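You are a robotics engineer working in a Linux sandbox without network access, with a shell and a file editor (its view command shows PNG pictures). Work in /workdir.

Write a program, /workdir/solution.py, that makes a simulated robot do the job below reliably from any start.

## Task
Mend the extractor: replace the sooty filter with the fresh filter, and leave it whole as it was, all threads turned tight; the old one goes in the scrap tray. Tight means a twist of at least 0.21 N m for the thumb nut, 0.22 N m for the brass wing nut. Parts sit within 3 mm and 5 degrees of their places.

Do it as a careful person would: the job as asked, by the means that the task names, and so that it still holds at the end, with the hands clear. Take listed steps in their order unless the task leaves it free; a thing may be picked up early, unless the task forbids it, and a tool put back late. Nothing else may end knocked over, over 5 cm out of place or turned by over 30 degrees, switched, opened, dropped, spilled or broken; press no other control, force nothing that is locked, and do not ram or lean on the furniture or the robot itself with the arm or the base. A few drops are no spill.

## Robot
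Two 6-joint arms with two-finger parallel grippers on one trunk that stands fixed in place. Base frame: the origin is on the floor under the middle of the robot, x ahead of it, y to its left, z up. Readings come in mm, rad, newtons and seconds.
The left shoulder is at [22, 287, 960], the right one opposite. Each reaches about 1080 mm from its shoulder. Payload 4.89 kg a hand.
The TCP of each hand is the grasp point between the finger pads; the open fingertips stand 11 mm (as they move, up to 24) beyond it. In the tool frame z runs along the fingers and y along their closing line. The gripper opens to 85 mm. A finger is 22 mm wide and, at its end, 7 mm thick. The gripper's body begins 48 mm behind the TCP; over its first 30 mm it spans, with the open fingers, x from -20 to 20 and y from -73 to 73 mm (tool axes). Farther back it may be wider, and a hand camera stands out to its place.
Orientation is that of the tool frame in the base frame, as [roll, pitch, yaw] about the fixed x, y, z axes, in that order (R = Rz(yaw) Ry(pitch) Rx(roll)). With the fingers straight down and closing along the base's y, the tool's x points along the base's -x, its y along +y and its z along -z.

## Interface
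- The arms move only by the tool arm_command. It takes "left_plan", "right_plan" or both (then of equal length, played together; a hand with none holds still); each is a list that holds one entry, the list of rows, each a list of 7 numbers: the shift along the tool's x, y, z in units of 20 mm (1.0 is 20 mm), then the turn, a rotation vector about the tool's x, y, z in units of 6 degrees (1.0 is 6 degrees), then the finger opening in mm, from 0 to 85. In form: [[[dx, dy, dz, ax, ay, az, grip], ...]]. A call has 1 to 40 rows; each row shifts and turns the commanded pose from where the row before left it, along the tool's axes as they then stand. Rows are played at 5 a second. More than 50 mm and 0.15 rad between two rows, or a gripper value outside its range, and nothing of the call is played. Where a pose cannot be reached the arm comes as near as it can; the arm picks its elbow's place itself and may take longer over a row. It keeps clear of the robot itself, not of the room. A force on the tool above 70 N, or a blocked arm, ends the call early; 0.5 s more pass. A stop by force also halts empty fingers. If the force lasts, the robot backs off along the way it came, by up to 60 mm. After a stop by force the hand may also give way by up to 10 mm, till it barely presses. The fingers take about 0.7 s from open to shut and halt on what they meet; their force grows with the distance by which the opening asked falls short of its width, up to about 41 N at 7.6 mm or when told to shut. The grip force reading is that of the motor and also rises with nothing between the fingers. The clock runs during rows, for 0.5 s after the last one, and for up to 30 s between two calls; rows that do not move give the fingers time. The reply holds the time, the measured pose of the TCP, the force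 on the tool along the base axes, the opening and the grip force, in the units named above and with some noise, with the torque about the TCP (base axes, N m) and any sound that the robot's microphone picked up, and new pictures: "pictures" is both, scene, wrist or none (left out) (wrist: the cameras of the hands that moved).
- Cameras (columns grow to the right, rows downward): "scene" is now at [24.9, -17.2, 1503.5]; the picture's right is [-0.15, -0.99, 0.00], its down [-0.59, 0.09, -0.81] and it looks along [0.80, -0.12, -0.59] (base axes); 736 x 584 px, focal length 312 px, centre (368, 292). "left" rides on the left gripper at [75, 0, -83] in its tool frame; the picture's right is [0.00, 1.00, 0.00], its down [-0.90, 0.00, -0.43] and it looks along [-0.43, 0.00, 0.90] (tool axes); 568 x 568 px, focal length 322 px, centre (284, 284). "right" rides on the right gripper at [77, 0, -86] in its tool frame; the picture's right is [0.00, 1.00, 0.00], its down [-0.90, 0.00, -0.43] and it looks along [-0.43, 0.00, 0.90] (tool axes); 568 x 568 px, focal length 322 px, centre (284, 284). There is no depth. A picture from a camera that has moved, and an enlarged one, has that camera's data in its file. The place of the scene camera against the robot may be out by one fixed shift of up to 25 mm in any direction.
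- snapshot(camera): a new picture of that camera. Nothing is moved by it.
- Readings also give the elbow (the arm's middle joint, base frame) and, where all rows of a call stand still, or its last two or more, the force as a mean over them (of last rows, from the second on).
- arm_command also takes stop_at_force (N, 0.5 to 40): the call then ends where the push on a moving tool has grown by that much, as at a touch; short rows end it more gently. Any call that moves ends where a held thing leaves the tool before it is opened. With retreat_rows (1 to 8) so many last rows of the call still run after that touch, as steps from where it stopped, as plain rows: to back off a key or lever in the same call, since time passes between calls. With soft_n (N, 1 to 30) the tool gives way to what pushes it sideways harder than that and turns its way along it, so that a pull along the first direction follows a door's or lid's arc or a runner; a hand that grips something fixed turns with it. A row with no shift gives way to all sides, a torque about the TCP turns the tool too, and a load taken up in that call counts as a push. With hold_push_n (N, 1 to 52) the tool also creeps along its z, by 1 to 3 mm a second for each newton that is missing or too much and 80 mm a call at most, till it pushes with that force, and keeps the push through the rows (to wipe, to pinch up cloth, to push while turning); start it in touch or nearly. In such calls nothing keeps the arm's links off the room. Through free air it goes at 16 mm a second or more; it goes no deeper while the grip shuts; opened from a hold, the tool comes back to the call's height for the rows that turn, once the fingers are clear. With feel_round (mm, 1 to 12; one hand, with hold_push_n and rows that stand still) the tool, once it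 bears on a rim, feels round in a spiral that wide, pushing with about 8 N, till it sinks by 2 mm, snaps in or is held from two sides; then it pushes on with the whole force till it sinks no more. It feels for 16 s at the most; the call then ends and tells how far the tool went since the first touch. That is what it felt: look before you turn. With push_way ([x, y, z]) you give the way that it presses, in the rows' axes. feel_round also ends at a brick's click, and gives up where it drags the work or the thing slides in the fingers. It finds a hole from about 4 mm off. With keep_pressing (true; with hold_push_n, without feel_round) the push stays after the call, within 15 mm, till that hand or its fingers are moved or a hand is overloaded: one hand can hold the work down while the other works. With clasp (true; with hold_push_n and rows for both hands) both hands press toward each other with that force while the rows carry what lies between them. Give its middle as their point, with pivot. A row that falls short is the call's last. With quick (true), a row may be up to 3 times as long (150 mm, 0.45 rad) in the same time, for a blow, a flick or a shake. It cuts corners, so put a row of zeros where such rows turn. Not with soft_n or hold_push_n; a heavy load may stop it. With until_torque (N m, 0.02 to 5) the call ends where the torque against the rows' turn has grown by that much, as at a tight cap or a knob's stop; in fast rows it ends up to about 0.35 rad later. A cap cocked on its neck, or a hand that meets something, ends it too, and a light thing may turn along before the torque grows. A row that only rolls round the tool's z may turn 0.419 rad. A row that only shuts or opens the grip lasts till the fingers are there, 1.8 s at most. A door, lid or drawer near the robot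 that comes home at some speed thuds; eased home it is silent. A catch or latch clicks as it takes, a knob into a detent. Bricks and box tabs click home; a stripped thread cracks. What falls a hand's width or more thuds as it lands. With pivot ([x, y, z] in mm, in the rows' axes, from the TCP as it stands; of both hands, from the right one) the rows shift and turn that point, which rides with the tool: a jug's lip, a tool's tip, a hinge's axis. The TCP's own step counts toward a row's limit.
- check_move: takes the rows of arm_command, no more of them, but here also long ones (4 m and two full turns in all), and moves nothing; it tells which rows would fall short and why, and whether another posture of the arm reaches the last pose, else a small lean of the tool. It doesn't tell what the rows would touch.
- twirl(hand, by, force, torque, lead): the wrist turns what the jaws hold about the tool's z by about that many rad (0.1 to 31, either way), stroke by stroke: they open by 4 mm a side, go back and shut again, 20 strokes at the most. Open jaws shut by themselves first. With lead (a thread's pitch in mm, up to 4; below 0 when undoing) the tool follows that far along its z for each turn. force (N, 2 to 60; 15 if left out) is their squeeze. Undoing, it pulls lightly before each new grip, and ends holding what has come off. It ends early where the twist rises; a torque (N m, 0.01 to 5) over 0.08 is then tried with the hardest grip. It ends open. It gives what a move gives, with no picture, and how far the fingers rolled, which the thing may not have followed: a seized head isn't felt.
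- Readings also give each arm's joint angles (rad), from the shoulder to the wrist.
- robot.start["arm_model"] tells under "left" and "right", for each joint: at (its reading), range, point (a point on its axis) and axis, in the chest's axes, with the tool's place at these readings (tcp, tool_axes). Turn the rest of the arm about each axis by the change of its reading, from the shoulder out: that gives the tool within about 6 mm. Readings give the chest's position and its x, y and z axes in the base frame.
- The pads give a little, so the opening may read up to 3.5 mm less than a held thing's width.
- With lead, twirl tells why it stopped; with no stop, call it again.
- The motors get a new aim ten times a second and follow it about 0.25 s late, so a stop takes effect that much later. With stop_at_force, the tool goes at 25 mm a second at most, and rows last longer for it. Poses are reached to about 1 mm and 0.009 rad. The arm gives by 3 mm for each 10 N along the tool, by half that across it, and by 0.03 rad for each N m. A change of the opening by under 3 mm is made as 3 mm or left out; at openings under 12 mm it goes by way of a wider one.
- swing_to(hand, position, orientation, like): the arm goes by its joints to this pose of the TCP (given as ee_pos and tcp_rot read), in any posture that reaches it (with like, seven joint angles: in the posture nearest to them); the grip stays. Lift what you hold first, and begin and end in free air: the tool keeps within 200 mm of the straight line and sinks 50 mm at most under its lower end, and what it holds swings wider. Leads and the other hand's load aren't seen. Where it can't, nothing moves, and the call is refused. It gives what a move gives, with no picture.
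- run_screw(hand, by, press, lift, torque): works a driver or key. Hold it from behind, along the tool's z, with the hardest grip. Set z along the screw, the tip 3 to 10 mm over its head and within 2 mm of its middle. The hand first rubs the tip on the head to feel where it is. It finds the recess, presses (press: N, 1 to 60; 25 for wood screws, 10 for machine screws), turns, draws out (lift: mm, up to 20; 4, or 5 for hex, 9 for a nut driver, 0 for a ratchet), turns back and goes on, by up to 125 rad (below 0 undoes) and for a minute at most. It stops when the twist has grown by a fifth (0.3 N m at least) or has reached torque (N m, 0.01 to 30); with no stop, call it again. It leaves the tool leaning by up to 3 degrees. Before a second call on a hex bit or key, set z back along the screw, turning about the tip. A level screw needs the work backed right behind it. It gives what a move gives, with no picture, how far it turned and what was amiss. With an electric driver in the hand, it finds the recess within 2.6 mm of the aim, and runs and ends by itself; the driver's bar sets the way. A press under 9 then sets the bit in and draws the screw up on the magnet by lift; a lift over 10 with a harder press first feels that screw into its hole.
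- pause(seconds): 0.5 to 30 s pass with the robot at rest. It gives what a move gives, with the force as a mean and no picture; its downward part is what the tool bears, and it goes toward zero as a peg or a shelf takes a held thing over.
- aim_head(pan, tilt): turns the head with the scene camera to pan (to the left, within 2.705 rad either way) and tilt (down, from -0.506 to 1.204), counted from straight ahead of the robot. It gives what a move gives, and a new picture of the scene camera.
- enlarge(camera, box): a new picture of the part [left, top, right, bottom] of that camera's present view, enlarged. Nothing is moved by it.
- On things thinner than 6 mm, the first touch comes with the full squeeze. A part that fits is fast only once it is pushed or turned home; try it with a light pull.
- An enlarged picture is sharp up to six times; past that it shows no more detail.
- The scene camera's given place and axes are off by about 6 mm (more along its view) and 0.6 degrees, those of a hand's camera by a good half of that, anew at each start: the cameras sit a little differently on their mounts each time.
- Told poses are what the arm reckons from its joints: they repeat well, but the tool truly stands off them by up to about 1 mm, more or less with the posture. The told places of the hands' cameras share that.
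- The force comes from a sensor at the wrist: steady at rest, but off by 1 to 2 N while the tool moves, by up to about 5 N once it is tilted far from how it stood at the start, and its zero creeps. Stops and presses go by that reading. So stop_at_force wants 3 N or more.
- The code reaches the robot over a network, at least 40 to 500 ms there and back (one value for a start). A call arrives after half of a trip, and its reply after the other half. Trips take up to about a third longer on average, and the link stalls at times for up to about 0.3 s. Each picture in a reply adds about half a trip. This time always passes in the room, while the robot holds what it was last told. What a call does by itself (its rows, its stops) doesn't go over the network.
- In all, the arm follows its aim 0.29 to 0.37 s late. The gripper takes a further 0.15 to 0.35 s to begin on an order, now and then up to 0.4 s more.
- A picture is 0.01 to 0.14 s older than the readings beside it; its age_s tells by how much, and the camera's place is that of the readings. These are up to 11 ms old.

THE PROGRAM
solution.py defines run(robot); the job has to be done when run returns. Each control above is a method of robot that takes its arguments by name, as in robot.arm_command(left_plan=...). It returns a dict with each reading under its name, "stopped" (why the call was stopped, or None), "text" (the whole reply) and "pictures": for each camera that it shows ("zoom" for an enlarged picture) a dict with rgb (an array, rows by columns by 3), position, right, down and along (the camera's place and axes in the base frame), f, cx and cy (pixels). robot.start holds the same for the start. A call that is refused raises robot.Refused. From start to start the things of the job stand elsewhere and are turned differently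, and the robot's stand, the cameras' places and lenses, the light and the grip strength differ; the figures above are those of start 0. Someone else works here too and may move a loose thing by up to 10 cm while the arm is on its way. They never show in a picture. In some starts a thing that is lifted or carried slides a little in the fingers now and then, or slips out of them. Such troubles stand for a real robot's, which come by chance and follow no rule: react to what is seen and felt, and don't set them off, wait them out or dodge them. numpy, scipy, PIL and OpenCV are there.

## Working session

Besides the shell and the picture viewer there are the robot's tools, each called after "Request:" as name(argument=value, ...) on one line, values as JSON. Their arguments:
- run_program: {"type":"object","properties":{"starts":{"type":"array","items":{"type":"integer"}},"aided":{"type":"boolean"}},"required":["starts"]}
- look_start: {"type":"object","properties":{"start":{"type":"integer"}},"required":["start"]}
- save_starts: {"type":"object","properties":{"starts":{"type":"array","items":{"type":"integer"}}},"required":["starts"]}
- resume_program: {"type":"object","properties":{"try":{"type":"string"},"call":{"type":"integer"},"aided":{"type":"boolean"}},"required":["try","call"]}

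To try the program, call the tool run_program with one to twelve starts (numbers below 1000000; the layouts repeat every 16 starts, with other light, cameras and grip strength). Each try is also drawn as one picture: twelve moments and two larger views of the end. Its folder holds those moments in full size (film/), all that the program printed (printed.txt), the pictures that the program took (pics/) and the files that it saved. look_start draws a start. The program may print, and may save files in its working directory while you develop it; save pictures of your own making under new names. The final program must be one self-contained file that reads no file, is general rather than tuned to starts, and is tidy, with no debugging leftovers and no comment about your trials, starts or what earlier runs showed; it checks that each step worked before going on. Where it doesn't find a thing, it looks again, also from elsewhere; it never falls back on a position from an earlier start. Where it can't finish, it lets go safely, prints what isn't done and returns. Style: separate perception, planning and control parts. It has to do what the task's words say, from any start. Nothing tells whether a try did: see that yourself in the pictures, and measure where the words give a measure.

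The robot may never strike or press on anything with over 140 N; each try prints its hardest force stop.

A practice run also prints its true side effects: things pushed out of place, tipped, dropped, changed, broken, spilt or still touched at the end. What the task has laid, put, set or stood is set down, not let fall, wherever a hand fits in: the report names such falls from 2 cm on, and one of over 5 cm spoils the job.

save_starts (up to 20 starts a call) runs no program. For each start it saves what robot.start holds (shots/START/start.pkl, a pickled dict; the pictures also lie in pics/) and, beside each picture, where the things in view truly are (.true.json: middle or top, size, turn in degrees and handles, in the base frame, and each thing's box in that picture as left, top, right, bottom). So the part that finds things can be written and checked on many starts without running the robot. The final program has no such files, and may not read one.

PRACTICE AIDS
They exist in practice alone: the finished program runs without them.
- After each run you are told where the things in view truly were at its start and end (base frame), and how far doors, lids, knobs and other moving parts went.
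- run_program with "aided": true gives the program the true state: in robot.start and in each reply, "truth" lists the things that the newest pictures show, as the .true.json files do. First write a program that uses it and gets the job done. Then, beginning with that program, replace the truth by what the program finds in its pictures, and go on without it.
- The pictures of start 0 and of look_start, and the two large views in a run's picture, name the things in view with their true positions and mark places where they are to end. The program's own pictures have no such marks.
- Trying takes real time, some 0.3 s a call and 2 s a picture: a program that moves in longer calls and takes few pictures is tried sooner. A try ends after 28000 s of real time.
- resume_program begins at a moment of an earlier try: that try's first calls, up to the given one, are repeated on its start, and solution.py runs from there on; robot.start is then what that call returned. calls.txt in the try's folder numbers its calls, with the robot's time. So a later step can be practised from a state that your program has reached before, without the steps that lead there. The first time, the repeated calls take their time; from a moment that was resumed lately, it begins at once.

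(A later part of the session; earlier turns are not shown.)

```bash
cd /workdir; cat src/p3_planning*
```

```text
# =============================================================================
# Planning
# =============================================================================

SIDES = {'left': 1, 'right': -1}
UPPER_ARM, FOREARM, WRIST_LINK, HAND_LENGTH, WRIST_OFFSET, LINK_RADIUS = 425, 392, 100, 242, 134, 60
HAND_CAMERA = np.array([76, 0, -84])
BACK_OFF = 50
CRUISE = FILTER_HEIGHT + 20  # over the bench, where someone may have moved things
LEANS = np.array([0, 8, 15, 22, 30, -20, -30, -42, -55, -63]) * DEG


def tool_axes(head, lean=0.0):
    """Fingers down, the camera towards `head`, and the hand leaning by `lean` to the camera's side."""
    return turn(Z, head) @ np.diag([1.0, -1.0, -1.0]) @ turn(Y, -lean)


def head_of(tool):
    return np.arctan2(tool[0, 1], -tool[1, 1])


def arm_base(side):
    return np.array([60.0, 420.0 * SIDES[side], 960.0])


def home(side, load=None):
    """Where a hand rests, with its load upright."""
    axes = load.pose[:3, :3].T if load else tool_axes(0)
    axes = turn(Z, np.pi - head_of(axes)) @ axes
    return pose((350 + HAND_LENGTH * max(axes[0, 2], 0), 450 * SIDES[side], 1260), axes)


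def backed(tool, distance=BACK_OFF):
    return tool @ pose(-distance * Z)


def grip_on(kind, lean):
    """The tool's pose in the frame of a held part, with the camera over the part's x axis.

    The more the hand leans, the farther the pads' lowest corner must reach past the part's axis.
    """
    axes, low_side = tool_axes(0, lean), 1 if lean >= 0 else -1
    corner = (low_side * np.interp(abs(lean) / DEG, (0, 15, 30, 63), (11, 10.5, 4.5, -3.5)), 0, kind.floor)
    return pose(corner - axes @ (11 * low_side, 0, fingertip(kind.width)), axes)


def postures(side, tools, reserve=0.3):
    """For tool poses: how awkward the arm is there, and points along its links.

    It is infinitely awkward out of reach, or with less than the `reserve` left to the limits of reach.
    """
    along = tools[:, :3, 2]
    wrist = tools[:, :3, 3] - HAND_LENGTH * along - arm_base(side)
    far = np.maximum(np.hypot(wrist[:, 0], wrist[:, 1]), WRIST_OFFSET)
    azimuth = np.arctan2(wrist[:, 1], wrist[:, 0]) + SIDES[side] * np.arcsin(WRIST_OFFSET / far)
    out = np.c_[np.cos(azimuth), np.sin(azimuth), 0 * azimuth]
    normal = np.cross(Z, out)
    across = np.cross(along, normal)
    sine = np.linalg.norm(across, axis=1)
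    across /= np.maximum(sine, 1e-9)[:, None]
    joint = wrist - WRIST_LINK * across
    ahead, up = np.sum(joint * out, 1), joint[:, 2]
    bend = np.arccos(np.clip((ahead ** 2 + up ** 2 - UPPER_ARM ** 2 - FOREARM ** 2) / (2 * UPPER_ARM * FOREARM), -1, 1))
    shoulder = np.arctan2(ahead, up) - np.arctan2(FOREARM * np.sin(bend), UPPER_ARM + FOREARM * np.cos(bend))
    roll = np.arccos(np.clip(-np.sum(across * tools[:, :3, 0], 1), -1, 1))
    reachable = np.min([(far - 215) / 100, bend, 3 * (2.64 - bend), 3 * (sine - 0.26), 4 * (3 - roll)], 0) > reserve
    elbow = UPPER_ARM * (np.sin(shoulder)[:, None] * out + np.cos(shoulder)[:, None] * Z)
    forearm_end = joint + SIDES[side] * WRIST_OFFSET * normal
    links = [wrist, joint] + [forearm_end + share * (elbow - forearm_end) for share in (0, 0.2, 0.4, 0.6, 0.8, 1)]
    strain = 0.3 * roll + 1.5 * np.maximum(0.8 - bend, 0)
    return np.where(reachable, strain, np.inf), np.stack(links, 1) + arm_base(side)


def tip_weights(points, opening):
    """At a grip the fingertips may come six times nearer to things than the rest of the hand."""
    return np.where(points[:, 2] > fingertip(opening) - 14, 6.0, 1.0)


def clearances(bodies, side, tools, opening, limit, load=None, gripping=False, reserve=0.3):
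    """For tool poses the least gap, up to a limit, between the arm and the bodies; minus infinity out of reach."""
    strain, links = postures(side, tools, reserve)
    gaps, inside = np.full(len(tools), -np.inf), np.isfinite(strain)
    points = hand_shape(opening).skin
    weights = tip_weights(points, opening) if gripping else np.ones(len(points))
    if load:
        points = np.vstack([points, apply(load.pose, load.shape.skin)])
        weights = np.r_[weights, np.ones(len(load.shape.skin))]
    bodies = [*bodies, Body(RESTING_HAND, home(next(other for other in SIDES if other != side)))]
    if inside.any():
        points = tools[inside, :3].transpose(1, 0, 2) @ np.c_[points, np.ones(len(points))].T
        hand_gaps = reduce(np.minimum, (body.nearness(points, limit) for body in bodies)) * weights
        link_gaps = reduce(np.minimum, (body.distance(links[inside]) for body in bodies)) - LINK_RADIUS
        gaps[inside] = np.minimum(hand_gaps.min(1), link_gaps.min(1))
    return gaps


def may_draw_back(world, side, tool, opening):
    """Whether a hand can draw back along its fingers without leaving its reach or coming near anything."""
    now, then = clearances(world.obstacles(), side, np.array([tool, backed(tool)]), opening, 8, reserve=0.2)
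    return then >= max(now, 0)


def line(start, end, step=30.0, turn_step=0.12, long_way=False):
    """Tool poses in even steps after `start` up to `end`."""
    heads = head_of(start), head_of(end)
    swing = wrap(heads[1] - heads[0])
    swing -= long_way * 2 * np.pi * np.sign(swing)
    first, last = (turn(Z, -head) @ T[:3, :3] for head, T in zip(heads, (start, end)))
    lean = Rotation.from_matrix(last @ first.T).as_rotvec()
    count = int(max(gap_between(start, end) / step, np.linalg.norm(lean + swing * Z) / turn_step)) + 1
    return [pose(start[:3, 3] + share * (end[:3, 3] - start[:3, 3]),
                 turn(Z, heads[0] + share * swing) @ turn(lean, share) @ first)
            for share in np.arange(1, count + 1) / count]


def plan_route(world, side, start, end, opening, load=None):
    """Tool poses that lead from start to end, clear of all things: straight, or up, across and down.

    Where no such way is clear, the route goes round by a pose in the middle of the arm's reach.
    """
    def over(T, height):
        ways = [way * (1, 1, 0) for way in (arm_base(side) - place_of(T), place_of(T) - place_of(world.housing.pose))]
        inward, outward = (way / max(np.linalg.norm(way), 1) for way in ways)
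        rise = max(height - T[2, 3], 0) * Z
        slanting = [90 * turn(Z, angle) @ inward for angle in (-1, 1)]
        return [shifted(T, rise + pull) for pull in (0, 70 * inward, 160 * inward, 40 * outward, *slanting)]

    def routes_at(heights, *via):
        found = [[start, up, *via, down, end] for height in heights
                 for up, down in itertools.product(over(start, height), over(end, height))]
        return sorted(found, key=lambda corners: sum(map(gap_between, corners, corners[1:])))

    def gaps_at(tools):
        return clearances(bodies, side, np.array(tools), opening, 22, load, reserve=0.12)

    def is_clear(first, last, long_way, margin):
        key = (first.tobytes(), last.tobytes(), long_way)
        if key not in checked:
            tools = np.array(line(first, last, 15, 0.06, long_way))
            checked[key] = tools, gaps_at(tools) if np.isfinite(postures(side, tools, 0.12)[0]).all() else -np.inf
        tools, gaps = checked[key]
        eased = [gap - 2 + (margin - 6) / 100 * np.linalg.norm(tools[:, :3, 3] - T[:3, 3], axis=1)
                 for T, gap in zip((start, end), end_gaps)]
        return np.all(gaps >= np.minimum(margin, np.minimum(*eased)))

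    bodies, checked = world.obstacles(), {}
    end_gaps = np.maximum(gaps_at([start, end]), 0)
    carried = np.vstack([hand_shape(opening).skin] + ([apply(load.pose, load.shape.skin)] if load else []))
    cruise = world.bench_height + CRUISE - min((carried @ T[2, :3]).min() for T in (start, end))
    low, top = sorted((start[2, 3], end[2, 3]))
    routes = [[start, end]] if low > cruise or gap_between(start, end) < 30 else []
    routes += routes_at(max(top, cruise) + np.array([0, 40, 80, 130, 190, 260]))
    routes += routes_at(np.arange(max(low, cruise), top, 40))
    routes += routes_at([cruise, cruise + 130], shifted(home(side, load), (150, -250 * SIDES[side], 0)))
    for margin, long_way, corners in itertools.product((20, 8), (False, True), routes):
        legs = [(a, b, long_way and k == len(corners) // 2 - 1) for k, (a, b) in enumerate(zip(corners, corners[1:]))]
        if all(is_clear(*leg, margin) for leg in legs):
            return [T for a, b, long in legs for T in line(a, b, long_way=long) + [b]]
    raise NoWay(f'the {side} hand has no clear way')


def viewpoints(world, side, place, distance):
    """Tool poses that show a place to the hand's camera, easiest first."""
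    seen_at = HAND_CAMERA + distance * turn(Y, -20 * DEG)[:, 2]
    options = [(head, lean) for lean in np.array([0, 15, 30]) * DEG for head in np.arange(12) * np.pi / 6]
    tools = np.array([pose(place, tool_axes(*option)) @ pose(-seen_at) for option in options])
    cost = postures(side, tools)[0] + np.abs(options)[:, 1]
    clear = clearances(world.obstacles(), side, tools, 85, 30) >= 30
    return [tools[k] for k in np.argsort(cost) if clear[k]]


def is_hidden(world, part, tools):
    """For tool poses: whether other things stand between the hand's camera and a part that is off the extractor."""
    rays = tools[..., :3, :3] @ HAND_CAMERA + tools[..., :3, 3] - part.middle
    far = np.linalg.norm(rays, axis=-1, keepdims=True)
    sight = part.middle + rays / far * np.linspace(part.shape.size, far, 20)
    gaps = reduce(np.minimum, (body.distance(sight) for body in world.things(but=part))).min(0)
    return (gaps < 2) & (part not in world.mounted_parts)


def lift_of(world, part, part_pose):
    """How far a part is raised from a pose before it travels; one that lies may swing down as it rises."""
    free = part.kind.rise if world.is_over_seat(part, part_pose) else 30
    return free + 12 + (1.2 if tilt_of(part_pose) > 80 * DEG else 0.1) * part.shape.size


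def best_tool(world, side, part, tools, costs, lift, further_cost=lambda tool: 0, bound=np.inf):
    """The cost and index of the best tool pose at which a part can be gripped, let go and lifted."""
    bodies, best = world.obstacles(but=part), (bound, None)
    lifted = tools + (pose(lift * Z) - np.eye(4))
    usable = np.abs(tools[:, 2, 1]) < 0.3
    points = hand_shape(round(part.width)).skin
    heights = tools[usable, 2, :3] @ points.T + tools[usable, 2, 3:] - world.bench_height
    usable[usable] = (heights * tip_weights(points, round(part.width))).min(1) >= 4
    costs = np.where(usable, costs, np.inf) + np.max([postures(side, T)[0] for T in (tools, backed(tools), lifted)], 0)
    for k in np.argsort(costs)[:150]:
        if costs[k] >= best[0] - 0.2:
            break
        gap = np.inf
        for poses, opening in (([backed(tools[k], distance) for distance in (0, BACK_OFF / 2, BACK_OFF)], part.opening),
                               ([tools[k], (tools[k] + lifted[k]) / 2, lifted[k]], round(part.width))):
            if gap >= 4:
                gap = min(gap, 12, *clearances(bodies, side, np.array(poses), opening, 12, gripping=True))
        if gap >= 4:
            best = min(best, (costs[k] + (12 - gap) / 16 + further_cost(tools[k]), k), key=lambda option: option[0])
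    return best


@dataclass
class Goals:
    """Poses to choose from, such as those in which a part may be left, with a cost for each."""
    poses: np.ndarray
    costs: np.ndarray

    @classmethod
    def of(cls, pairs):
        return cls(*map(np.array, zip(*pairs)))

    def without(self, shunned):
        """The goals that are unlike all the shunned poses."""
        keep = np.ones(len(self.costs), bool)
        for T in shunned:
            keep &= (np.abs(self.poses - T)[:, :3] > (0.3, 0.3, 0.3, 50)).any((1, 2))
        return Goals(self.poses[keep], self.costs[keep])


def all_round(T, count=24):
    return [T @ upright((0, 0, 0), angle) for angle in np.arange(count) * 2 * np.pi / count]


def seat_goals(world, part):
    seat = world.seat_of(part)
    poses = np.array(all_round(seat, {COWL_KIND: 1, WING_KIND: 72}.get(part.kind, 24)))
    if part.kind is not WING_KIND:
        return Goals(poses, np.zeros(len(poses)))
    window = plan_window(world.without(part), replace(part, pose=seat, raised=0), -1)
    holds = np.array([min(map(window.hold, yaw_of(T) - SEATING)) for T in poses])
    return Goals(poses[holds > -5 * DEG], -5 * np.minimum(holds[holds > -5 * DEG], 20 * DEG))


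def tray_goals(world):
    return Goals(np.array(all_round(shifted(world.tray.pose, TRAY_FLOOR * Z))), np.zeros(24))


def lie_of(axes):
    """The tilt and the roll of a part with these axes."""
    return np.arccos(np.clip(axes[2, 2], -1, 1)), np.arctan2(axes[2, 1], -axes[2, 0])


def attitudes(part):
    """How a part may be left on the bench, with costs: upright or, if it has tipped over, as near to it as may be."""
    if not part.is_tipped:
        return [(np.eye(4), 0)]
    now, roll = lie_of(part.pose)
    rolls = np.arange(12) * np.pi / 6 if now > 160 * DEG else [roll]
    yaw = 0 if part.shape.size < 60 else -roll
    tilts = [(tilt * DEG, tilt / 40) for tilt in part.kind.tumble.tilts if tilt < now / DEG - 25] + [(now, 6)]
    return [(upright((0, 0, 0), yaw) @ part.shape.resting(tilt, roll), cost) for tilt, cost in tilts for roll in rolls]


def askew_attitudes(load):
    """How a part that is held askew may be let go on the bench, with costs."""
    lies = [lie_of(tool_axes(0, lean) @ load.pose[:3, :3]) for lean in LEANS]
    return [(load.shape.resting(tilt, roll), 3 * tilt) for tilt, roll in lies]


def parking_goals(world, part, reserved=(), lies=None):
    """Places on the bare bench, well away from its edge, from other things and, if possible, from reserved places."""
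    frame, shape = world.bench.frame, part.shape
    foot = shape.skin[shape.skin[:, 2] < 12]
    foot = foot[::max(1, len(foot) // 40)] * (1, 1, 0) + 8 * Z
    places = disc(420, 20)
    places = places[(places[:, 1] < -70) & (world.bench.room_at(apply(frame, places)) > 30)]
    large, found = shape.size > 60, []
    for yaw in np.array([-45, 0, 45, 90]) * DEG if large else (0,):
        points = apply(frame, places[:, None] + foot @ turn(Z, yaw).T)
        room = world.bench.room_at(points).min(1)
        gap, spare = (reduce(np.minimum, (body.distance(points).min(1) for body in bodies), np.full(len(places), 70))
                      for bodies in ([*world.things(but=part), *world.zones()], [*world.poor_places, *reserved]))
        from_filter = np.linalg.norm(apply(frame, places) - place_of(world.new_filter.pose), axis=1)
        cost = (np.linalg.norm(places, axis=1) / 600 - np.minimum(room, 55) / 40 - np.minimum(gap, spare) / 40
                - np.minimum(from_filter, 300 if large else 150) / 100 + 4 * (spare <= 12))
        worth = np.where((room > 10) & (gap > 12), -cost, -np.inf)
        found += [(cost[k], frame @ upright(places[k], yaw)) for k in peaks(worth, places, 25, 25 if large else 70)]
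    if not found:
        raise Trouble(f'there is no room on the bench for the {part.name}')
    found.sort(key=lambda option: option[0])
    spots = [(T, cost) for cost, spot in found for T in all_round(spot, 2 if large else 12)]
    goals = Goals.of((T @ attitude, cost + extra) for attitude, extra in lies or attitudes(part)
                     for T, cost in spots)
    # A part that stays on its side is stood up best with its top towards the robot.
    goals.costs += np.where(np.abs(goals.poses[:, 2, 2]) < 0.2, 1 + goals.poses[:, 0, 2], 0)
    return goals


def plan_placing(world, side, part, in_hand, goals):
    """The cost of the best goal for a part that is held so, and that goal or None."""
    if not len(goals.poses):
        return np.inf, None
    tools = pose(2 * Z) @ goals.poses @ inverse(in_hand)
    cost, k = best_tool(world, side, part, tools, goals.costs - goals.costs.min(), lift_of(world, part, goals.poses[0]))
    return cost, None if k is None else goals.poses[k]


def grips_round(part, point, heads, leans, bench_height):
    """Tool poses with the fingertips just past a point of a part, but clear of what it lies on, with costs."""
    floor, found = max(part.bottom, bench_height) + 1.5, []
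    for head, lean in itertools.product(heads, leans):
        axes = tool_axes(head, lean)
        tip = point + 9 * axes[:, 2]
        tip[2] = max(tip[2], floor + 11 * abs(np.sin(lean)))
        found.append((pose(tip - fingertip(part.width) * axes[:, 2], axes), 1.5 * abs(lean)))
    return found


def proper_grips(world, part):
    """Tool poses in which the pads close squarely on a part, whether it stands or lies."""
    if not part.is_tipped:
        angles = (-12, 0, 12, 168, 180, 192) if part.kind is WING_KIND else range(0, 360, 15)
        return Goals.of((part.pose @ upright((0, 0, 0), angle * DEG) @ grip_on(part.kind, lean), 1.5 * abs(lean))
                        for lean in LEANS for angle in angles)
    is_upside_down = tilt_of(part.pose) > 160 * DEG
    ahead = part.pose[:2, 0 if is_upside_down else 2]
    heads = np.arctan2(ahead[1], ahead[0]) + np.arange(0, 360, 30 if is_upside_down else 180) * DEG
    grips = grips_round(part, apply(part.pose, part.kind.tumble.waist * Z), heads, LEANS, world.bench_height)
    # With the hand rolled about a lying part's axis, one finger stays above a low wall beside it.
    return Goals.of((part.pose @ upright((0, 0, 0), roll * DEG) @ inverse(part.pose) @ tool, cost + abs(roll) / 8)
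                    for roll in ((0, -17, 17) if part.may_roll else (0,)) for tool, cost in grips)


def makeshift_grips(world, part):
    """Tool poses that pinch a part in a tight spot anyhow, if need be with the edge of the pads."""
    leans = np.array([-55, -42, -30, -22, -15, -10, -5, 0, 5, 10, 15, 22, 30]) * DEG
    grips = grips_round(part, part.middle, np.arange(0, 360, 15) * DEG, leans, world.bench_height)
    return Goals.of((shifted(tool, aside * tool[:3, 0] * (1, 1, 0) + up * Z), cost + (abs(aside) + up) / 5)
                    for aside, up in itertools.product((0, -3, 3, -7, 7), (0, 3)) for tool, cost in grips)


def plan_grasp(world, part, grips, goals):
    """The side and the one of the grips with which a part is best taken to one of the goals, or None."""
    def cost_of_placing(side, tool):
        return plan_placing(world, side, part, inverse(tool) @ part.pose, goals)[0]

    best, bound, costs = None, np.inf, grips.costs + 2 * is_hidden(world, part, grips.poses)
    for side in SIDES:
        fits = clearances([part, *world.obstacles(but=part)], side, grips.poses, part.opening, 4, gripping=True) >= 4
        bound, k = best_tool(world, side, part, grips.poses, np.where(fits, costs, np.inf),
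                             lift_of(world, part, part.pose), partial(cost_of_placing, side), bound)
        best = best if k is None else (side, grips.poses[k])
    return best


# How far a wing nut's wings lead the fingers' closing line: with the pads flat on the hub they
# have play between two angles; held by their tips they take a twist that grows with the lead.
HUB_DRIVE, HUB_PLAY = 68 * DEG, 110 * DEG
TIP_LEAST, TIP_FIRM, TIP_MOST = -14 * DEG, 15 * DEG, 35 * DEG
SEATING = np.array([5, 35]) * DEG  # a wing nut comes tight within this range past its whole turns


@dataclass
class Window:
    """The range of headings in which a hand can turn a nut. `way` is 1 to undo it and -1 to do it up."""
    side: str
    grip: np.ndarray
    way: int
    start: float
    width: float
    entry: float = 0.0

    def tool(self, place, angle):
        """The tool's pose on a nut, at an angle from the window's start."""
        return upright(place, self.start + self.way * angle) @ self.grip

    def wing_angle(self, yaw):
        return (self.way * (yaw - self.start - np.pi / 2) - TIP_LEAST) % np.pi + TIP_LEAST

    def hold(self, yaw):
        """How well (above 0) the hand can put a firm twist on wings that stand so."""
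        angle = self.wing_angle(yaw)
        return max(min(a - TIP_FIRM, HUB_DRIVE + self.width - 6 * DEG - a) for a in (angle, angle + np.pi))

    def stroke(self, yaw, near_seat):
        """First and last angle of the next stroke on a wing nut, and where its wings will then be."""
        angle = self.wing_angle(yaw)
        if near_seat and angle + np.pi < HUB_DRIVE + self.width - 10 * DEG:
            angle += np.pi
        elif angle > HUB_PLAY + self.width - 8 * DEG:
            angle -= np.pi
        if angle >= TIP_MOST:
            first, last = min(max(angle - HUB_PLAY, 0), self.width), self.width
            lead = max(angle - first, HUB_DRIVE)
        else:
            first = 0 if near_seat else max(angle - 10 * DEG, 0)
            lead = angle - first
            last = min(self.width, 28 * DEG) if near_seat and lead < 4 * DEG else self.width
        return first, last, yaw + self.way * (last + lead - angle)


def longest_run(flags):
    """Start and length of the longest run of true flags round a circle."""
    best, length = (0, 0), 0
    for k, flag in enumerate(np.r_[flags, flags]):
        length = length + 1 if flag else 0
        best = max(best, (k + 1 - length, min(length, len(flags))), key=lambda run: run[1])
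    return best


def plan_window(world, nut, way, firm_yaws=()):
    """The best window in which to turn a nut; a wing nut should take a firm twist at the given yaws."""
    bodies, step = world.obstacles(but=nut), 2 * DEG
    seat = place_of(nut.pose) * (1, 1, 0) + world.seat_of(nut)[2, 3] * Z
    enough = 114 * DEG if nut.kind is WING_KIND else np.pi
    best, best_worth = None, -np.inf
    for lean, side in itertools.product(sorted(LEANS, key=abs), SIDES):
        if enough - 0.3 * abs(lean) < best_worth:
            continue
        grip = grip_on(nut.kind, lean)
        tools = np.array(all_round(pose(seat), 180)) @ grip
        strain = postures(side, tools + (pose((nut.kind.lead + 4) * Z) - np.eye(4)), 0.22)[0]
        usable = np.isfinite(strain)
        for opening in (nut.kind.opening, round(nut.kind.width)):
            usable[usable] = clearances(bodies, side, tools[usable], opening, 3, gripping=True, reserve=0.22) >= 3
        first, count = longest_run(usable)
        kept = min(count, round(enough / step) + 1)
        if kept < 20:
            continue
        run = min(((k + np.arange(kept)) % 180 for k in range(first, first + count - kept + 1)),
                  key=lambda indices: strain[indices].max())[::way]
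        window = Window(side, grip, way, run[0] * step, (kept - 1) * step)
        hold = min((window.hold(yaw) for yaw in firm_yaws), default=1)
        worth = (window.width - 0.3 * abs(lean) - 0.1 * strain[run].max()
                 + 3 * min(hold - 8 * DEG, 0) + 8 * min(window.width - 60 * DEG, 0))
        if worth > best_worth:
            off_middle = np.abs(np.arange(kept) - kept / 2) * step
            _, k = best_tool(world, side, nut, tools[run], off_middle, lift_of(world, nut, nut.pose))
            if k is not None:
                best, best_worth, window.entry = window, worth, k * step
    if best is None:
        raise Trouble(f'no hand can turn the {nut.name}')
    return best
```

```bash
cd /workdir; cat src/p5_job*
```

```text
# =============================================================================
# The job
# =============================================================================

USUAL_WORK_PLACE = np.array([680.0, 0.0, 900.0])
ATTEMPTS = 10


class Job:
    def __init__(self, robot):
        self.hands = Hands(robot)
        self.world = None
        self.reserved = []  # room on the bench that is kept for the cowl
        self.troubles = (Trouble, robot.Refused)

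    def find_extractor(self):
        """Roughly, with the head camera."""
        scene = self.hands.scene
        for count, angle in enumerate(np.array([0, 0, 35, -35, 70, -70]) * DEG):
            guess = upright(turn(Z, angle) @ USUAL_WORK_PLACE)
            if count:
                scene.aim(place_of(guess))
            found = hunt(scene, Body(CLOSED_EXTRACTOR, guess), [], 400, 50)
            if found is not None:
                faces_robot = found[:2, 1] @ found[:2, 3] > 0
                return found if faces_robot else found @ upright((0, 0, 0), np.pi)
        raise Trouble('the extractor is nowhere to be seen')

    def measure_extractor(self, arm):
        """Closely, with a hand's camera, which is calibrated on the way."""
        world = self.world
        extractor = Body(CLOSED_EXTRACTOR, world.housing.pose)
        for tool in viewpoints(world, arm.side, extractor.middle, 350)[:4]:
            if self.hands.gets_to(arm, tool, 85) and arm.camera.calibrate():
                found = hunt(arm.camera, extractor, [], 60, 20)
                if found is not None:
                    return world.place_housing(found)
        raise Trouble(f'the {arm.side} camera does not show the extractor')

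    def survey(self):
        hands = self.hands
        for arm in hands.arms.values():
            arm.move(home(arm.side))
        rough = self.find_extractor()
        world = self.world = hands.world = World(rough)
        for arm in hands.arms.values():
            self.measure_extractor(arm)
            hands.rest(arm)
        frame = world.housing.pose
        hands.scene.shift = hands.scene.shift + place_of(frame) - place_of(rough)
        world.bench = Bench(hands.scene.view(place_of(frame), 480), frame)
        tray, world.new_filter.pose = Body(TRAY, frame), frame
        for body, name in ((tray, 'scrap tray'), (world.new_filter, 'fresh filter')):
            found = hunt(hands.scene, body, world.things(), 420)
            body.pose = hands.find(body, hands.arms['left'], 420, name) if found is None else found
            world.tray = tray
        world.new_filter.state = 'loose'
        self.reserved = [Body(COWL, parking_goals(world, world.cowl).poses[0])]

    def get(self, part, goals):
        """Have a part in a hand that can take it to one of the goals.

        If no hand can, or one has failed to time and again, the part is moved to a better place first.
        """
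        hands, world = self.hands, self.world
        arm = hands.holder_of(part)
        if not part.is_tipped:
            arm = arm or (hands.turn_nut(part, 1) if part.state == 'screwed' else hands.pick(part, goals))
            if arm and arm.tries < 3 and plan_placing(world, arm.side, part, arm.load.pose, goals())[1] is not None:
                return arm
        world.poor_places.append(Body(part.shape, part.pose))
        elsewhere = partial(parking_goals, world, part, self.reserved)
        arm = arm or hands.pick(part, elsewhere) or hands.pick(part, elsewhere, makeshift_grips)
        if arm:
            hands.put_aside(arm, self.reserved)
            raise Trouble(f'the {part.name} had to be moved to a better place first')
        raise world.lose(part, f'no hand can take the {part.name} to its place')

    def park(self, part):
        """Take a part off the extractor and set it on the bench."""
        if part is self.world.cowl:
            self.reserved = []
        if part.state != 'loose':
            goals = partial(parking_goals, self.world, part, self.reserved)
            self.hands.set_down(self.get(part, goals), goals)

    def scrap(self, part):
        """Stand a part in the tray. One that has fallen into it is taken up and set down anew, if a hand can."""
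        world, goals = self.world, partial(tray_goals, self.world)
        if part.state == 'fallen' and world.is_in_tray(part) and sum(map(world.is_in_tray, world.poor_places)) > 2:
            print(f'The {part.name} stays in the tray as it fell: no hand gets hold of it.')
        elif not (part.state == 'loose' and world.is_in_tray(part)):
            self.hands.set_down(self.get(part, goals), goals, world.tray)

    def fit(self, part):
        if part.state not in ('seated', 'screwed'):
            self.hands.put_on(self.get(part, partial(seat_goals, self.world, part)))

    def tighten(self, nut):
        self.fit(nut)
        self.hands.turn_nut(nut, -1)
        print(f'The {nut.name} is tight: it bore {nut.twist:.2f} N m.')

    def plan_steps(self):
        world = self.world
        steps = [(self.park, part) for part in (*world.wing_nuts, world.cowl, world.thumb_nut, world.lid)]
        steps.append((self.scrap, world.old_filter))
        for part in (world.new_filter, world.lid, world.thumb_nut, world.cowl, *world.wing_nuts[::-1]):
            steps.append((self.tighten if part.kind.tight else self.fit, part))
        return steps

    def insist(self, step, part):
        """Do a step; after trouble put things in order and try it again."""
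        for attempt in range(1, ATTEMPTS + 1):
            try:
                if attempt > 1:
                    self.hands.recover()
                return step(part)
            except self.troubles as trouble:
                if attempt == ATTEMPTS:
                    raise
                print(f'Trying again: {trouble}.')

    def leave(self):
        """Set down what is still held, and take both hands away."""
        hands = self.hands
        for arm in hands.arms.values():
            with suppress(*self.troubles):
                if arm.part:
                    hands.put_aside(arm)
                elif arm.opening == 0:
                    hands.open_and_leave(arm)
            with suppress(*self.troubles):
                hands.rest(arm)

    def do(self):
        steps = None
        try:
            self.survey()
            steps = self.plan_steps()
            while steps:
                self.insist(*steps[0])
                steps.pop(0)
            print('The filter is replaced and the extractor is closed.')
        except self.troubles as trouble:
            left = ', '.join(f'{step.__name__} the {part.name}' for step, part in steps) if steps else 'the whole job'
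            print(f'Stopped: {trouble}. Not done: {left}.')
        if self.world:
            self.leave()


def run(robot):
    Job(robot).do()
```

```bash
cd /workdir; cat src/p4_control*
```

```text
# =============================================================================
# Control
# =============================================================================

class Arm:
    """One arm: its readings, its camera, what it holds, and its motions."""

    def __init__(self, robot, side):
        self.robot, self.side = robot, side
        self.opening = self.last_opening = 85
        self.part = self.load = None
        self.empty_width = 0.0  # below it, the fingers have lost their load
        self.tries = 0  # to bring the load to its place
        self.note(robot.start)
        self.aim = self.pose
        self.camera = Camera(robot, self)

    @property
    def is_home(self):
        return gap_between(self.pose, home(self.side, self.load)) < 20

    def note(self, reply):
        def reading(name):
            return np.array(reply[f'{self.side}_{name}'], float)

        self.pose = pose(reading('ee_pos'), Rotation.from_euler('xyz', reading('tcp_rot')).as_matrix())
        self.force = reading('mean force' if f'{self.side}_mean force' in reply else 'wrist_force')
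        self.torque, self.width = reading('torque'), float(reading('grip_width'))

    def play(self, poses, opening=None, **options):
        """Pass through poses, one to a row. Returns why the robot stopped early, or None."""
        self.opening = self.opening if opening is None else opening
        self.last_opening = self.opening or self.last_opening
        for first in range(0, len(poses), 40):
            rows = []
            for T in poses[first:first + 40]:
                step = inverse(self.aim) @ T
                shift = step[:3, 3].round(1)
                rows.append([*shift / 20, *Rotation.from_matrix(step[:3, :3]).as_rotvec() / (6 * DEG), self.opening])
                self.aim = pose(apply(self.aim, shift), T[:3, :3])
            reply = self.robot.arm_command(**{f'{self.side}_plan': [np.array(rows).tolist()]}, **options)
            self.note(reply)
            if reply['stopped'] or 'short' in reply['text'] or 'hold_push_n' in options:
                self.aim = self.pose
            if self.part and self.width < self.empty_width:
                part = self.let_go_of('lost')
                raise Trouble(f'the {part.name} slipped out of the fingers')
            if reply['stopped']:
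                return reply['stopped']
        return None

    def follow(self, poses, opening=None, **options):
        """Play poses from where the unloaded tool truly is, and come to rest."""
        self.aim = self.pose
        return self.play(poses + poses[-1:], opening, **options)

    def move(self, target, step=30.0, **options):
        return self.follow(line(self.pose, target, step), **options)

    def grip(self, opening):
        self.play([self.aim] * 3, opening)

    def take(self, part, part_pose):
        self.part, self.load = part, Body(part.shape, inverse(self.pose) @ part_pose)
        self.empty_width = min(part.kind.width - 6, 0.8 * self.width - 2)
        part.state, self.tries = 'held', 0

    def let_go_of(self, state):
        part = self.part
        part.pose, part.state = self.pose @ self.load.pose, state
        self.part = self.load = None
        return part

    def lower(self, tool, catch, depth):
        """Go down till a touch, slowly from the height `catch` over a pose to `depth` below it. Returns the height."""
        is_near = self.pose[2, 3] < tool[2, 3] + catch + 8
        if is_near or not self.move(shifted(tool, (catch + 5) * Z), 5, stop_at_force=8):
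            if not self.move(shifted(tool, -depth * Z), 2, stop_at_force=4):
                return -np.inf
        return self.pose[2, 3] - tool[2, 3]

    def feel_in(self, width):
        """Press a held part down. If it slides over its pins, follow it home; if not, feel round till it does."""
        top, down = self.pose[2, 3], (-self.pose[2, :3]).tolist()
        self.play([self.aim] * 12, hold_push_n=9, push_way=down)
        if self.pose[2, 3] > top - 4:
            self.play([self.aim] * 2, hold_push_n=6, push_way=down, feel_round=width)
        elif self.pose[2, 3] < top - 9:
            self.play([self.aim] * 16, hold_push_n=9, push_way=down)


TWIST_NOISE = 0.15  # the most by which a single reading of the twist is off


class Turner:
    """Turns a nut stroke by stroke, with a hand that stands round it with open fingers."""

    def __init__(self, world, arm, nut, window):
        self.world, self.arm, self.nut, self.window = world, arm, nut, window
        self.pivot, self.angle = place_of(nut.pose)[:2], window.entry
        self.pace = np.interp(abs(window.grip[2, 0]), (0.3, 0.8), (1, 0.35))  # a leaning hand swings wide
        self.idle_readings, self.resists = [], False
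        self.expected_yaw, self.stalls = yaw_of(nut.pose), -1

    def tool(self, angle, climb=0.0):
        deeper = min(self.nut.raised, 2)
        return self.window.tool((*self.pivot, self.nut.pose[2, 3] + climb - deeper), angle)

    def swing(self, angle, step, opening, rest=0, **options):
        """Turn the hand to an angle. Returns whether that was cut short."""
        count = int(abs(angle - self.angle) / step) + 1
        climb = 0 if opening else self.window.way * (angle - self.angle) * PITCH / (2 * np.pi)
        poses = [self.tool(self.angle + share * (angle - self.angle), share * climb)
                 for share in np.arange(1 if opening or self.arm.opening == 0 else 0, count + 1) / count]
        stopped = self.arm.play(poses + poses[-1:] * rest, opening, **options)
        turned = self.window.way * (head_of(self.arm.pose) - self.window.start) - angle
        self.angle = angle + wrap(turned + np.pi / 2) - np.pi / 2 if stopped else angle
        if stopped and not any(word in stopped for word in ('left the tool', 'twist', 'torque')):
            raise Trouble(f'the hand met something beside the {self.nut.name}')
        return bool(stopped)

    def reading(self):
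        return np.array([self.arm.force, self.arm.torque]) @ self.arm.pose[:3, :3]

    def effort(self):
        """The force on the hand, and the twist that it puts on the nut."""
        force, torque = (self.reading() - np.mean(self.idle_readings[-6:], 0)) @ self.arm.pose[:3, :3].T
        lever = (place_of(self.arm.pose) - (*self.pivot, 0)) / 1000
        return force, -self.window.way * (torque + np.cross(lever, force))[2]

    def count(self, angle):
        """Note that the nut has turned by an angle."""
        nut = self.nut
        raised = np.clip(nut.raised + angle * PITCH / (2 * np.pi), 0, nut.kind.lead)
        nut.pose, nut.raised = shifted(swung(nut.pose, place_of(nut.pose), angle), (raised - nut.raised) * Z), raised

    def look_at_wings(self):
        seen = look_at(self.arm.camera, self.nut, self.world.things(but=self.nut), 6)
        yaw = self.expected_yaw + (0 if seen is None else wrap(yaw_of(seen) - self.expected_yaw, np.pi))
        turned = wrap(yaw - yaw_of(self.nut.pose))
        self.count(turned)
        self.stalls = self.stalls + 1 if self.window.way * turned < 5 * DEG else 0
        if abs(turned) > 45 * DEG:  # whatever twist a nut bore, it was not home if it turned so far
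            self.nut.twist = 0.0

    def centre_on_thread(self, first):
        """Shift the pivot the way that eases the sideways force after a stroke, but not so far as to drag the work."""
        along, later = (turn(Z, self.window.start + self.window.way * angle)[:2, 0] for angle in (first, self.angle))
        strain = 4.0 * (np.eye(2) - np.outer(later, along))
        step = np.linalg.solve(strain.T @ strain + 16 * np.eye(2), strain.T @ self.effort()[0][:2])
        offset = self.pivot + np.clip(step, -0.7, 0.7) - self.nut.pose[:2, 3]
        self.pivot = self.nut.pose[:2, 3] + offset / max(np.linalg.norm(offset) / 1.5, 1)

    def open_and_swing(self, angle):
        if self.arm.opening == 0:
            self.arm.play([self.tool(self.angle)] * 3, self.nut.kind.opening)
        self.swing(angle, 22 * DEG * self.pace, self.nut.kind.opening, quick=True)

    def stroke(self, drive):
        """Open, go back, shut, and turn by `drive`, which is given the stroke's last angle."""
        arm, kind = self.arm, self.nut.kind
        arm.play([self.tool(self.angle)] * 3, kind.opening)
        self.idle_readings.append(self.reading())
        if gap_between(arm.aim, arm.pose) > 1.2:
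            arm.aim = arm.pose
        first, last = 0, self.window.width
        if kind is WING_KIND:
            self.look_at_wings()
            near_seat = self.nut.raised < (0.6 if self.window.way < 0 else 0.1)
            first, last, self.expected_yaw = self.window.stroke(yaw_of(self.nut.pose), near_seat)
        self.open_and_swing(first)
        drive(last)
        if arm.width < 2:
            raise Trouble(f'the grip on the {self.nut.name} failed')
        if kind is WING_KIND:
            self.expected_yaw -= self.window.way * (last - self.angle)
        else:
            self.count(self.window.way * (self.angle - first))
            self.stalls += self.nut.twist > 0.2
        if self.angle == last and abs(self.effort()[1]) < TWIST_NOISE:
            self.centre_on_thread(first)

    def spin(self, last):
        """Turn at one go; when doing the nut up, only till it resists."""
        options = {'until_torque': 0.2} if self.window.way < 0 else {}
        self.resists = self.swing(last, 8 * DEG * self.pace, 0, 3, **options) or self.effort()[1] > TWIST_NOISE

    def idle_twist(self, last):
        """The twist that the sensor reads over a stroke with open fingers, as a function of the angle."""
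        angles, twists = np.linspace(self.angle, last, 10), []
        for angle in angles:
            self.swing(angle, 8 * DEG * self.pace, self.nut.kind.opening)
            twists.append(self.effort()[1])
        self.open_and_swing(angles[0])
        return partial(np.polyval, np.polyfit(angles, twists, 2 if last - angles[0] > 40 * DEG else 1))

    def nip(self, last):
        """Turn in small steps till the nut bears a firm twist, and note the most that it surely bore."""
        nut, twists, idle_twist = self.nut, [], self.idle_twist(last)
        self.swing(self.angle, DEG, 0, 3)
        while True:
            twists.append(self.effort()[1] - idle_twist(self.angle))
            nut.twist = max(nut.twist, sum(twists[-3:]) / 3, twists[-1] - TWIST_NOISE)
            if nut.twist >= nut.kind.firm or self.angle >= last:
                return
            self.swing(min(self.angle + 4 * DEG, last), 5 * DEG, 0)

    def comes_off(self):
        """Pull lightly; a nut that is off its thread stays in the hand, and is lifted clear."""
        arm, nut, tool = self.arm, self.nut, self.tool(self.angle)
        if arm.play([shifted(tool, z * Z) for z in (1, 2, 3, 4, 5, 6, 8, 10, 12)], stop_at_force=4.5):
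            arm.play(line(arm.aim, tool, 2))
            return False
        arm.take(nut, arm.pose @ inverse(tool) @ upright((*self.pivot, nut.pose[2, 3]), self.expected_yaw))
        arm.play([self.tool(self.angle + share * (self.window.entry - self.angle), 12 + 10 * share)
                  for share in np.linspace(0, 1, 16)])
        return True

    def stroke_limit(self):
        return int(10 * 2 * np.pi / (0.7 * self.window.width))

    def undo(self):
        nut = self.nut
        for _ in range(self.stroke_limit()):
            self.stroke(self.spin)
            on_hub = abs(self.arm.width - nut.kind.width) < 3
            if on_hub and nut.raised > nut.kind.lead - 0.3 and self.comes_off():
                return
            if self.stalls > 2:
                break
        raise Trouble(f'the {nut.name} does not come off')

    def do_up(self):
        nut = self.nut
        for _ in range(self.stroke_limit()):
            self.stroke(self.nip if nut.raised < (2.5 if self.resists else 0.5) else self.spin)
            if nut.twist >= nut.kind.firm or self.stalls > 3:
                break
        if nut.twist < nut.kind.tight + 0.05:
            raise Trouble(f'the {nut.name} does not come tight')


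class Hands:
    """What the two arms can do with the things of the world."""

    def __init__(self, robot):
        self.arms = {side: Arm(robot, side) for side in SIDES}
        self.scene = Camera(robot)
        self.world = None

    def holder_of(self, part):
        return next((arm for arm in self.arms.values() if arm.part is part), None)

    def travel(self, arm, target, opening=None):
        for other in self.arms.values():
            if other is not arm and gap_between(target, home(arm.side, arm.load)) > 1:
                self.rest(other)
        width = round(max(arm.width, opening or 0))
        route = plan_route(self.world, arm.side, arm.pose, target, min(width, 85), arm.load)
        if arm.follow(route, opening) or gap_between(arm.pose, target) > 12:
            raise Trouble(f'the {arm.side} hand was held up on its way')

    def gets_to(self, arm, target, opening=None):
        """Travel to a pose, unless there is no clear way to it."""
        with suppress(NoWay):
            self.travel(arm, target, opening)
            return True
        return False

    def rest(self, arm):
        if not arm.is_home:
            self.travel(arm, home(arm.side, arm.load))

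    def in_sight(self, arm, but):
        """The known things that may hide another from a hand's camera."""
        return self.world.things(but) + ([Body(arm.load.shape, arm.pose @ arm.load.pose)] if arm.load else [])

    def vantages(self, arm, place, radius):
        """Yield one hand's camera after another that shows the surroundings of a place."""
        if not arm.part:
            yield arm.camera
        lookers = sorted((other for other in self.arms.values() if not other.part), key=lambda other: other is not arm)
        around = [turn(Z, angle)[:, 0] for angle in np.arange(5) * 0.4 * np.pi]
        for count, spot in enumerate([place] + [place + 0.6 * radius * way for way in around]):
            for looker in lookers:
                tools = viewpoints(self.world, looker.side, spot, 340)[:3]
                if tools and self.gets_to(looker, tools[count % len(tools)], 85):
                    yield looker.camera
                    break

    def find(self, body, arm, radius, name):
        """Where a standing thing is, within a radius of its last known place."""
        world, sought, riders = self.world, body, []
        if body is world.housing:
            riders = world.mounted_parts
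            sought = Body(CLOSED_EXTRACTOR if world.cowl in riders else HOUSING, body.pose)
        for camera in self.vantages(arm, body.middle, radius):
            found = hunt(camera, sought, [other for other in world.things(but=body) if other not in riders], radius)
            if found is not None:
                return found
        raise Trouble(f'the {name} is nowhere to be seen')

    def locate(self, part, arm):
        """Find a part that has gone astray near where it was last: on its pins, or wherever it has fallen."""
        world = self.world
        for camera in self.vantages(arm, np.append(part.middle[:2], world.bench_height + DECK / 2), 200):
            others, seen = self.in_sight(arm, but=part), None
            if world.is_over_seat(part, part.pose):
                seen = look_at_seat(camera, part, world.seat_of(part), others)
            if seen is None:
                seen = hunt_fallen(camera, part, world.bench, others, 200)
            if seen is not None:
                part.pose = seen
                stands_on_bench = not part.is_tipped and part.bottom <= world.bench_height + TRAY_FLOOR / 2
                part.state = 'loose' if stands_on_bench else 'fallen'
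                return
        raise Trouble(f'the {part.name} is nowhere to be seen')

    def confirm(self, body, arm, name):
        """Look at a thing from where the hand is. False if it is not where it was thought to be."""
        world = self.world
        found = look_at(arm.camera, body, self.in_sight(arm, but=body))
        agrees = found is not None and body.agrees_with(found)
        if body in world.mounted_parts and not agrees:
            self.confirm(world.housing, arm, 'housing')
        elif found is None and body in world.parts:
            body.state = 'lost'
            self.locate(body, arm)
        elif found is None:
            found = self.find(body, arm, 130, name)
        if body is world.housing:
            world.move_housing(found)
        elif found is not None:
            body.pose = found
        return agrees

    def approach(self, arm, part, grip):
        """Bring open fingers from just behind a part round it. False if it is not where it was thought to be."""
        world = self.world
        if not is_hidden(world, part, arm.pose) and not self.confirm(part, arm, part.name):
            return False
        arm.move(backed(part.pose @ grip, 30), 10)
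        if arm.move(part.pose @ grip, 4, stop_at_force=5):
            raise world.lose(part, f'the fingers met something at the {part.name}')
        seen = part.pose if is_hidden(world, part, arm.pose) else look_at(arm.camera, part, world.things(but=part), 6)
        if seen is None or gap_between(seen, part.pose) > (15 if part.may_roll else 4):
            self.draw_back(arm)
            return False
        part.pose = seen
        return True

    def draw_back(self, arm):
        arm.move(backed(arm.pose), 12)

    def pick(self, part, goals, grips=proper_grips):
        """Take a part in a grip that suits the goals, and lift it free. Returns the arm, or None if no grip suits."""
        world, cut_off = self.world, []
        for _ in range(8):
            plan = plan_grasp(world, part, grips(world, part).without(cut_off), goals())
            if plan is None:
                return None
            arm, grip = self.arms[plan[0]], inverse(part.pose) @ plan[1]
            if self.gets_to(arm, backed(plan[1]), part.opening) and self.approach(arm, part, grip):
                break
            if part.agrees_with(plan[1] @ inverse(grip)):
                cut_off.append(plan[1])
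        else:
            raise Trouble(f'the {part.name} is not found again where it was seen')
        arm.move(part.pose @ grip, 4)
        arm.grip(0)
        least, most = (part.kind.width - 4, part.kind.tumble.width + 4) if grips is proper_grips else (6, part.opening)
        if not least < arm.width < most:
            raise world.lose(part, f'the grip on the {part.name} failed')
        state, tool = part.state, arm.aim
        arm.take(part, arm.pose @ inverse(grip))
        if arm.play(line(tool, shifted(tool, lift_of(world, part, part.pose) * Z), 5), stop_at_force=14):
            arm.move(tool, 4, stop_at_force=8)
            arm.let_go_of('screwed' if part.kind.tight and world.is_over_seat(part, part.pose) else state)
            raise Trouble(f'the {part.name} sticks')
        if part.is_tipped:
            self.check_load(arm)
        return arm

    def check_load(self, arm):
        """See how the held part sits now. False if it has slid; a small change may as well be an error of sight."""
        is_unwieldy = arm.part.is_tipped and arm.part.kind is COWL_KIND
        seen = look_at_load(arm.camera, arm.load, (100 if is_unwieldy else 20) * DEG)
        if seen is None:
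            return True
        change = place_of(seen) - place_of(arm.load.pose)
        is_small = np.linalg.norm(change) < 3 and tilt_of(inverse(arm.load.pose) @ seen) < 3 * DEG
        arm.load = Body(arm.load.shape, shifted(seen, -change / 2) if is_small else seen)
        return is_small

    def hover(self, arm, goals, target=None):
        """Carry the held part over a goal, which lies in or on the target if one is given. Returns the goal."""
        cut_off = []
        arm.tries += 1
        for _ in range(8):
            _, goal = plan_placing(self.world, arm.side, arm.part, arm.load.pose, goals().without(cut_off))
            if goal is None:
                raise Trouble(f'the {arm.side} hand cannot bring the {arm.part.name} to its place')
            above = pose(lift_of(self.world, arm.part, goal) * Z)
            if not self.gets_to(arm, above @ goal @ inverse(arm.load.pose)):
                cut_off.append(goal)
                continue
            if not self.check_load(arm):
                continue
            if target:
                on_target = inverse(target.pose) @ goal
                if not self.confirm(target, arm, f'place for the {arm.part.name}'):
                    continue
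                goal = target.pose @ on_target
            arm.move(above @ goal @ inverse(arm.load.pose), 10)
            return goal
        raise Trouble(f'the place for the {arm.part.name} is not found again where it was seen')

    def release(self, arm, state, part_pose):
        opening, part = arm.part.opening, arm.let_go_of(state)
        part.pose = part_pose
        arm.grip(opening)
        self.draw_back(arm)
        if tilt_of(part_pose) > DEG:
            part.state = 'lost'
            return self.locate(part, arm)
        seen = look_at(arm.camera, part, self.world.things(but=part))
        if seen is None or gap_between(seen, part_pose) > 4:
            part.state = 'lost'
            raise Trouble(f'the {part.name} did not stay where it was put')
        part.pose = seen

    def set_down(self, arm, goals, target=None):
        goal, above = self.hover(arm, goals, target), arm.pose
        if not -7 < arm.lower(goal @ inverse(arm.load.pose), 4, 7) < 5 + 2 * arm.tries:
            arm.move(above, 8)
            self.world.poor_places.append(Body(arm.part.shape, goal))
            raise Trouble(f'the {arm.part.name} found no footing')
        self.release(arm, 'loose', goal)

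    def put_aside(self, arm, reserved=()):
        """Set the held part on the bench: squarely or, if the grip does not allow that, askew."""
        def goals():
            square = parking_goals(world, part, reserved)
            if plan_placing(world, arm.side, part, arm.load.pose, square)[1] is not None:
                return square
            return parking_goals(world, part, reserved, askew_attitudes(arm.load))

        world, part = self.world, arm.part
        self.set_down(arm, goals)

    def put_on(self, arm):
        """Lower the held part over its pin or pins on the extractor, after a last look from just above them."""
        def tool(height=0.0):
            return shifted(world.housing.pose @ on_housing @ inverse(arm.load.pose), height * Z)

        world, part, kind = self.world, arm.part, arm.part.kind
        on_housing = inverse(world.housing.pose) @ self.hover(arm, partial(seat_goals, world, part))
        top, height, caught = arm.pose[2, 3], np.inf, kind.lead + min((kind.rim - kind.lead) / 2 + 1, 7)
        if top > tool(kind.rim + 20)[2, 3] and not arm.move(tool(kind.rim + 12), 5, stop_at_force=8):
            self.check_load(arm)
        seen = look_at(arm.camera, world.housing, self.in_sight(arm, but=world.housing))
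        if seen is not None and arm.pose[2, 3] < tool(kind.rim + 20)[2, 3]:
            world.move_housing(seen)
            arm.move(tool(arm.pose[2, 3] - tool()[2, 3]), 10, stop_at_force=8)
            height = arm.lower(tool(), kind.rim, 5 - kind.lead)
        if min(caught, 8) < height < kind.rim + 6:
            arm.feel_in(6 if kind is COWL_KIND else 4)
            height = arm.pose[2, 3] - tool()[2, 3]
        if not kind.lead - 5 < height < caught:
            arm.move(shifted(arm.pose, (top - arm.pose[2, 3]) * Z), 5)
            if height == np.inf:
                world.move_housing(self.find(world.housing, arm, 130, 'housing'))
            raise Trouble(f'the {part.name} did not go on')
        part.raised, felt = kind.lead, (arm.pose - tool())[:2, 3]
        self.release(arm, 'seated', shifted(world.housing.pose @ on_housing, (*felt, kind.lead)))

    def turner(self, nut, way):
        """Bring a hand round a nut that sits on its thread."""
        for _ in range(4):
            yaw, firm_yaws = yaw_of(nut.pose), []
            if nut.kind is WING_KIND and nut.raised < 0.5:
                firm_yaws = [yaw, yaw + way * 10 * DEG]
            elif nut.kind is WING_KIND and way < 0:
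                firm_yaws = yaw - 2 * np.pi * nut.raised / PITCH - SEATING
            window = plan_window(self.world, nut, way, firm_yaws)
            arm, tool = self.arms[window.side], window.tool(place_of(nut.pose), window.entry)
            self.travel(arm, backed(tool), nut.opening)
            if self.approach(arm, nut, inverse(nut.pose) @ tool):
                arm.move(window.tool(place_of(nut.pose), window.entry), 4)
                nut.state = 'screwed'
                return Turner(self.world, arm, nut, window)
        nut.state = 'lost'
        raise Trouble(f'the {nut.name} is not found on its thread')

    def turn_nut(self, nut, way):
        """Undo a nut and keep it in the hand (way 1), or do it up tight (way -1). Returns the arm."""
        turner = self.turner(nut, way)
        try:
            turner.undo() if way > 0 else turner.do_up()
        finally:
            if nut.state == 'screwed':
                turner.open_and_swing(turner.window.entry)
                self.draw_back(turner.arm)
        return turner.arm

    def open_and_leave(self, arm):
        arm.grip(arm.last_opening)
        if may_draw_back(self.world, arm.side, arm.pose, arm.opening):
            self.draw_back(arm)

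    def recover(self):
        """After a failed step: get the empty hands clear, and find what has gone astray."""
        for arm in self.arms.values():
            if not arm.part and not arm.is_home:
                self.open_and_leave(arm)
        for part in self.world.parts:
            if part.state == 'lost':
                self.locate(part, min(self.arms.values(), key=lambda arm: gap_between(arm.pose, part.pose)))
```

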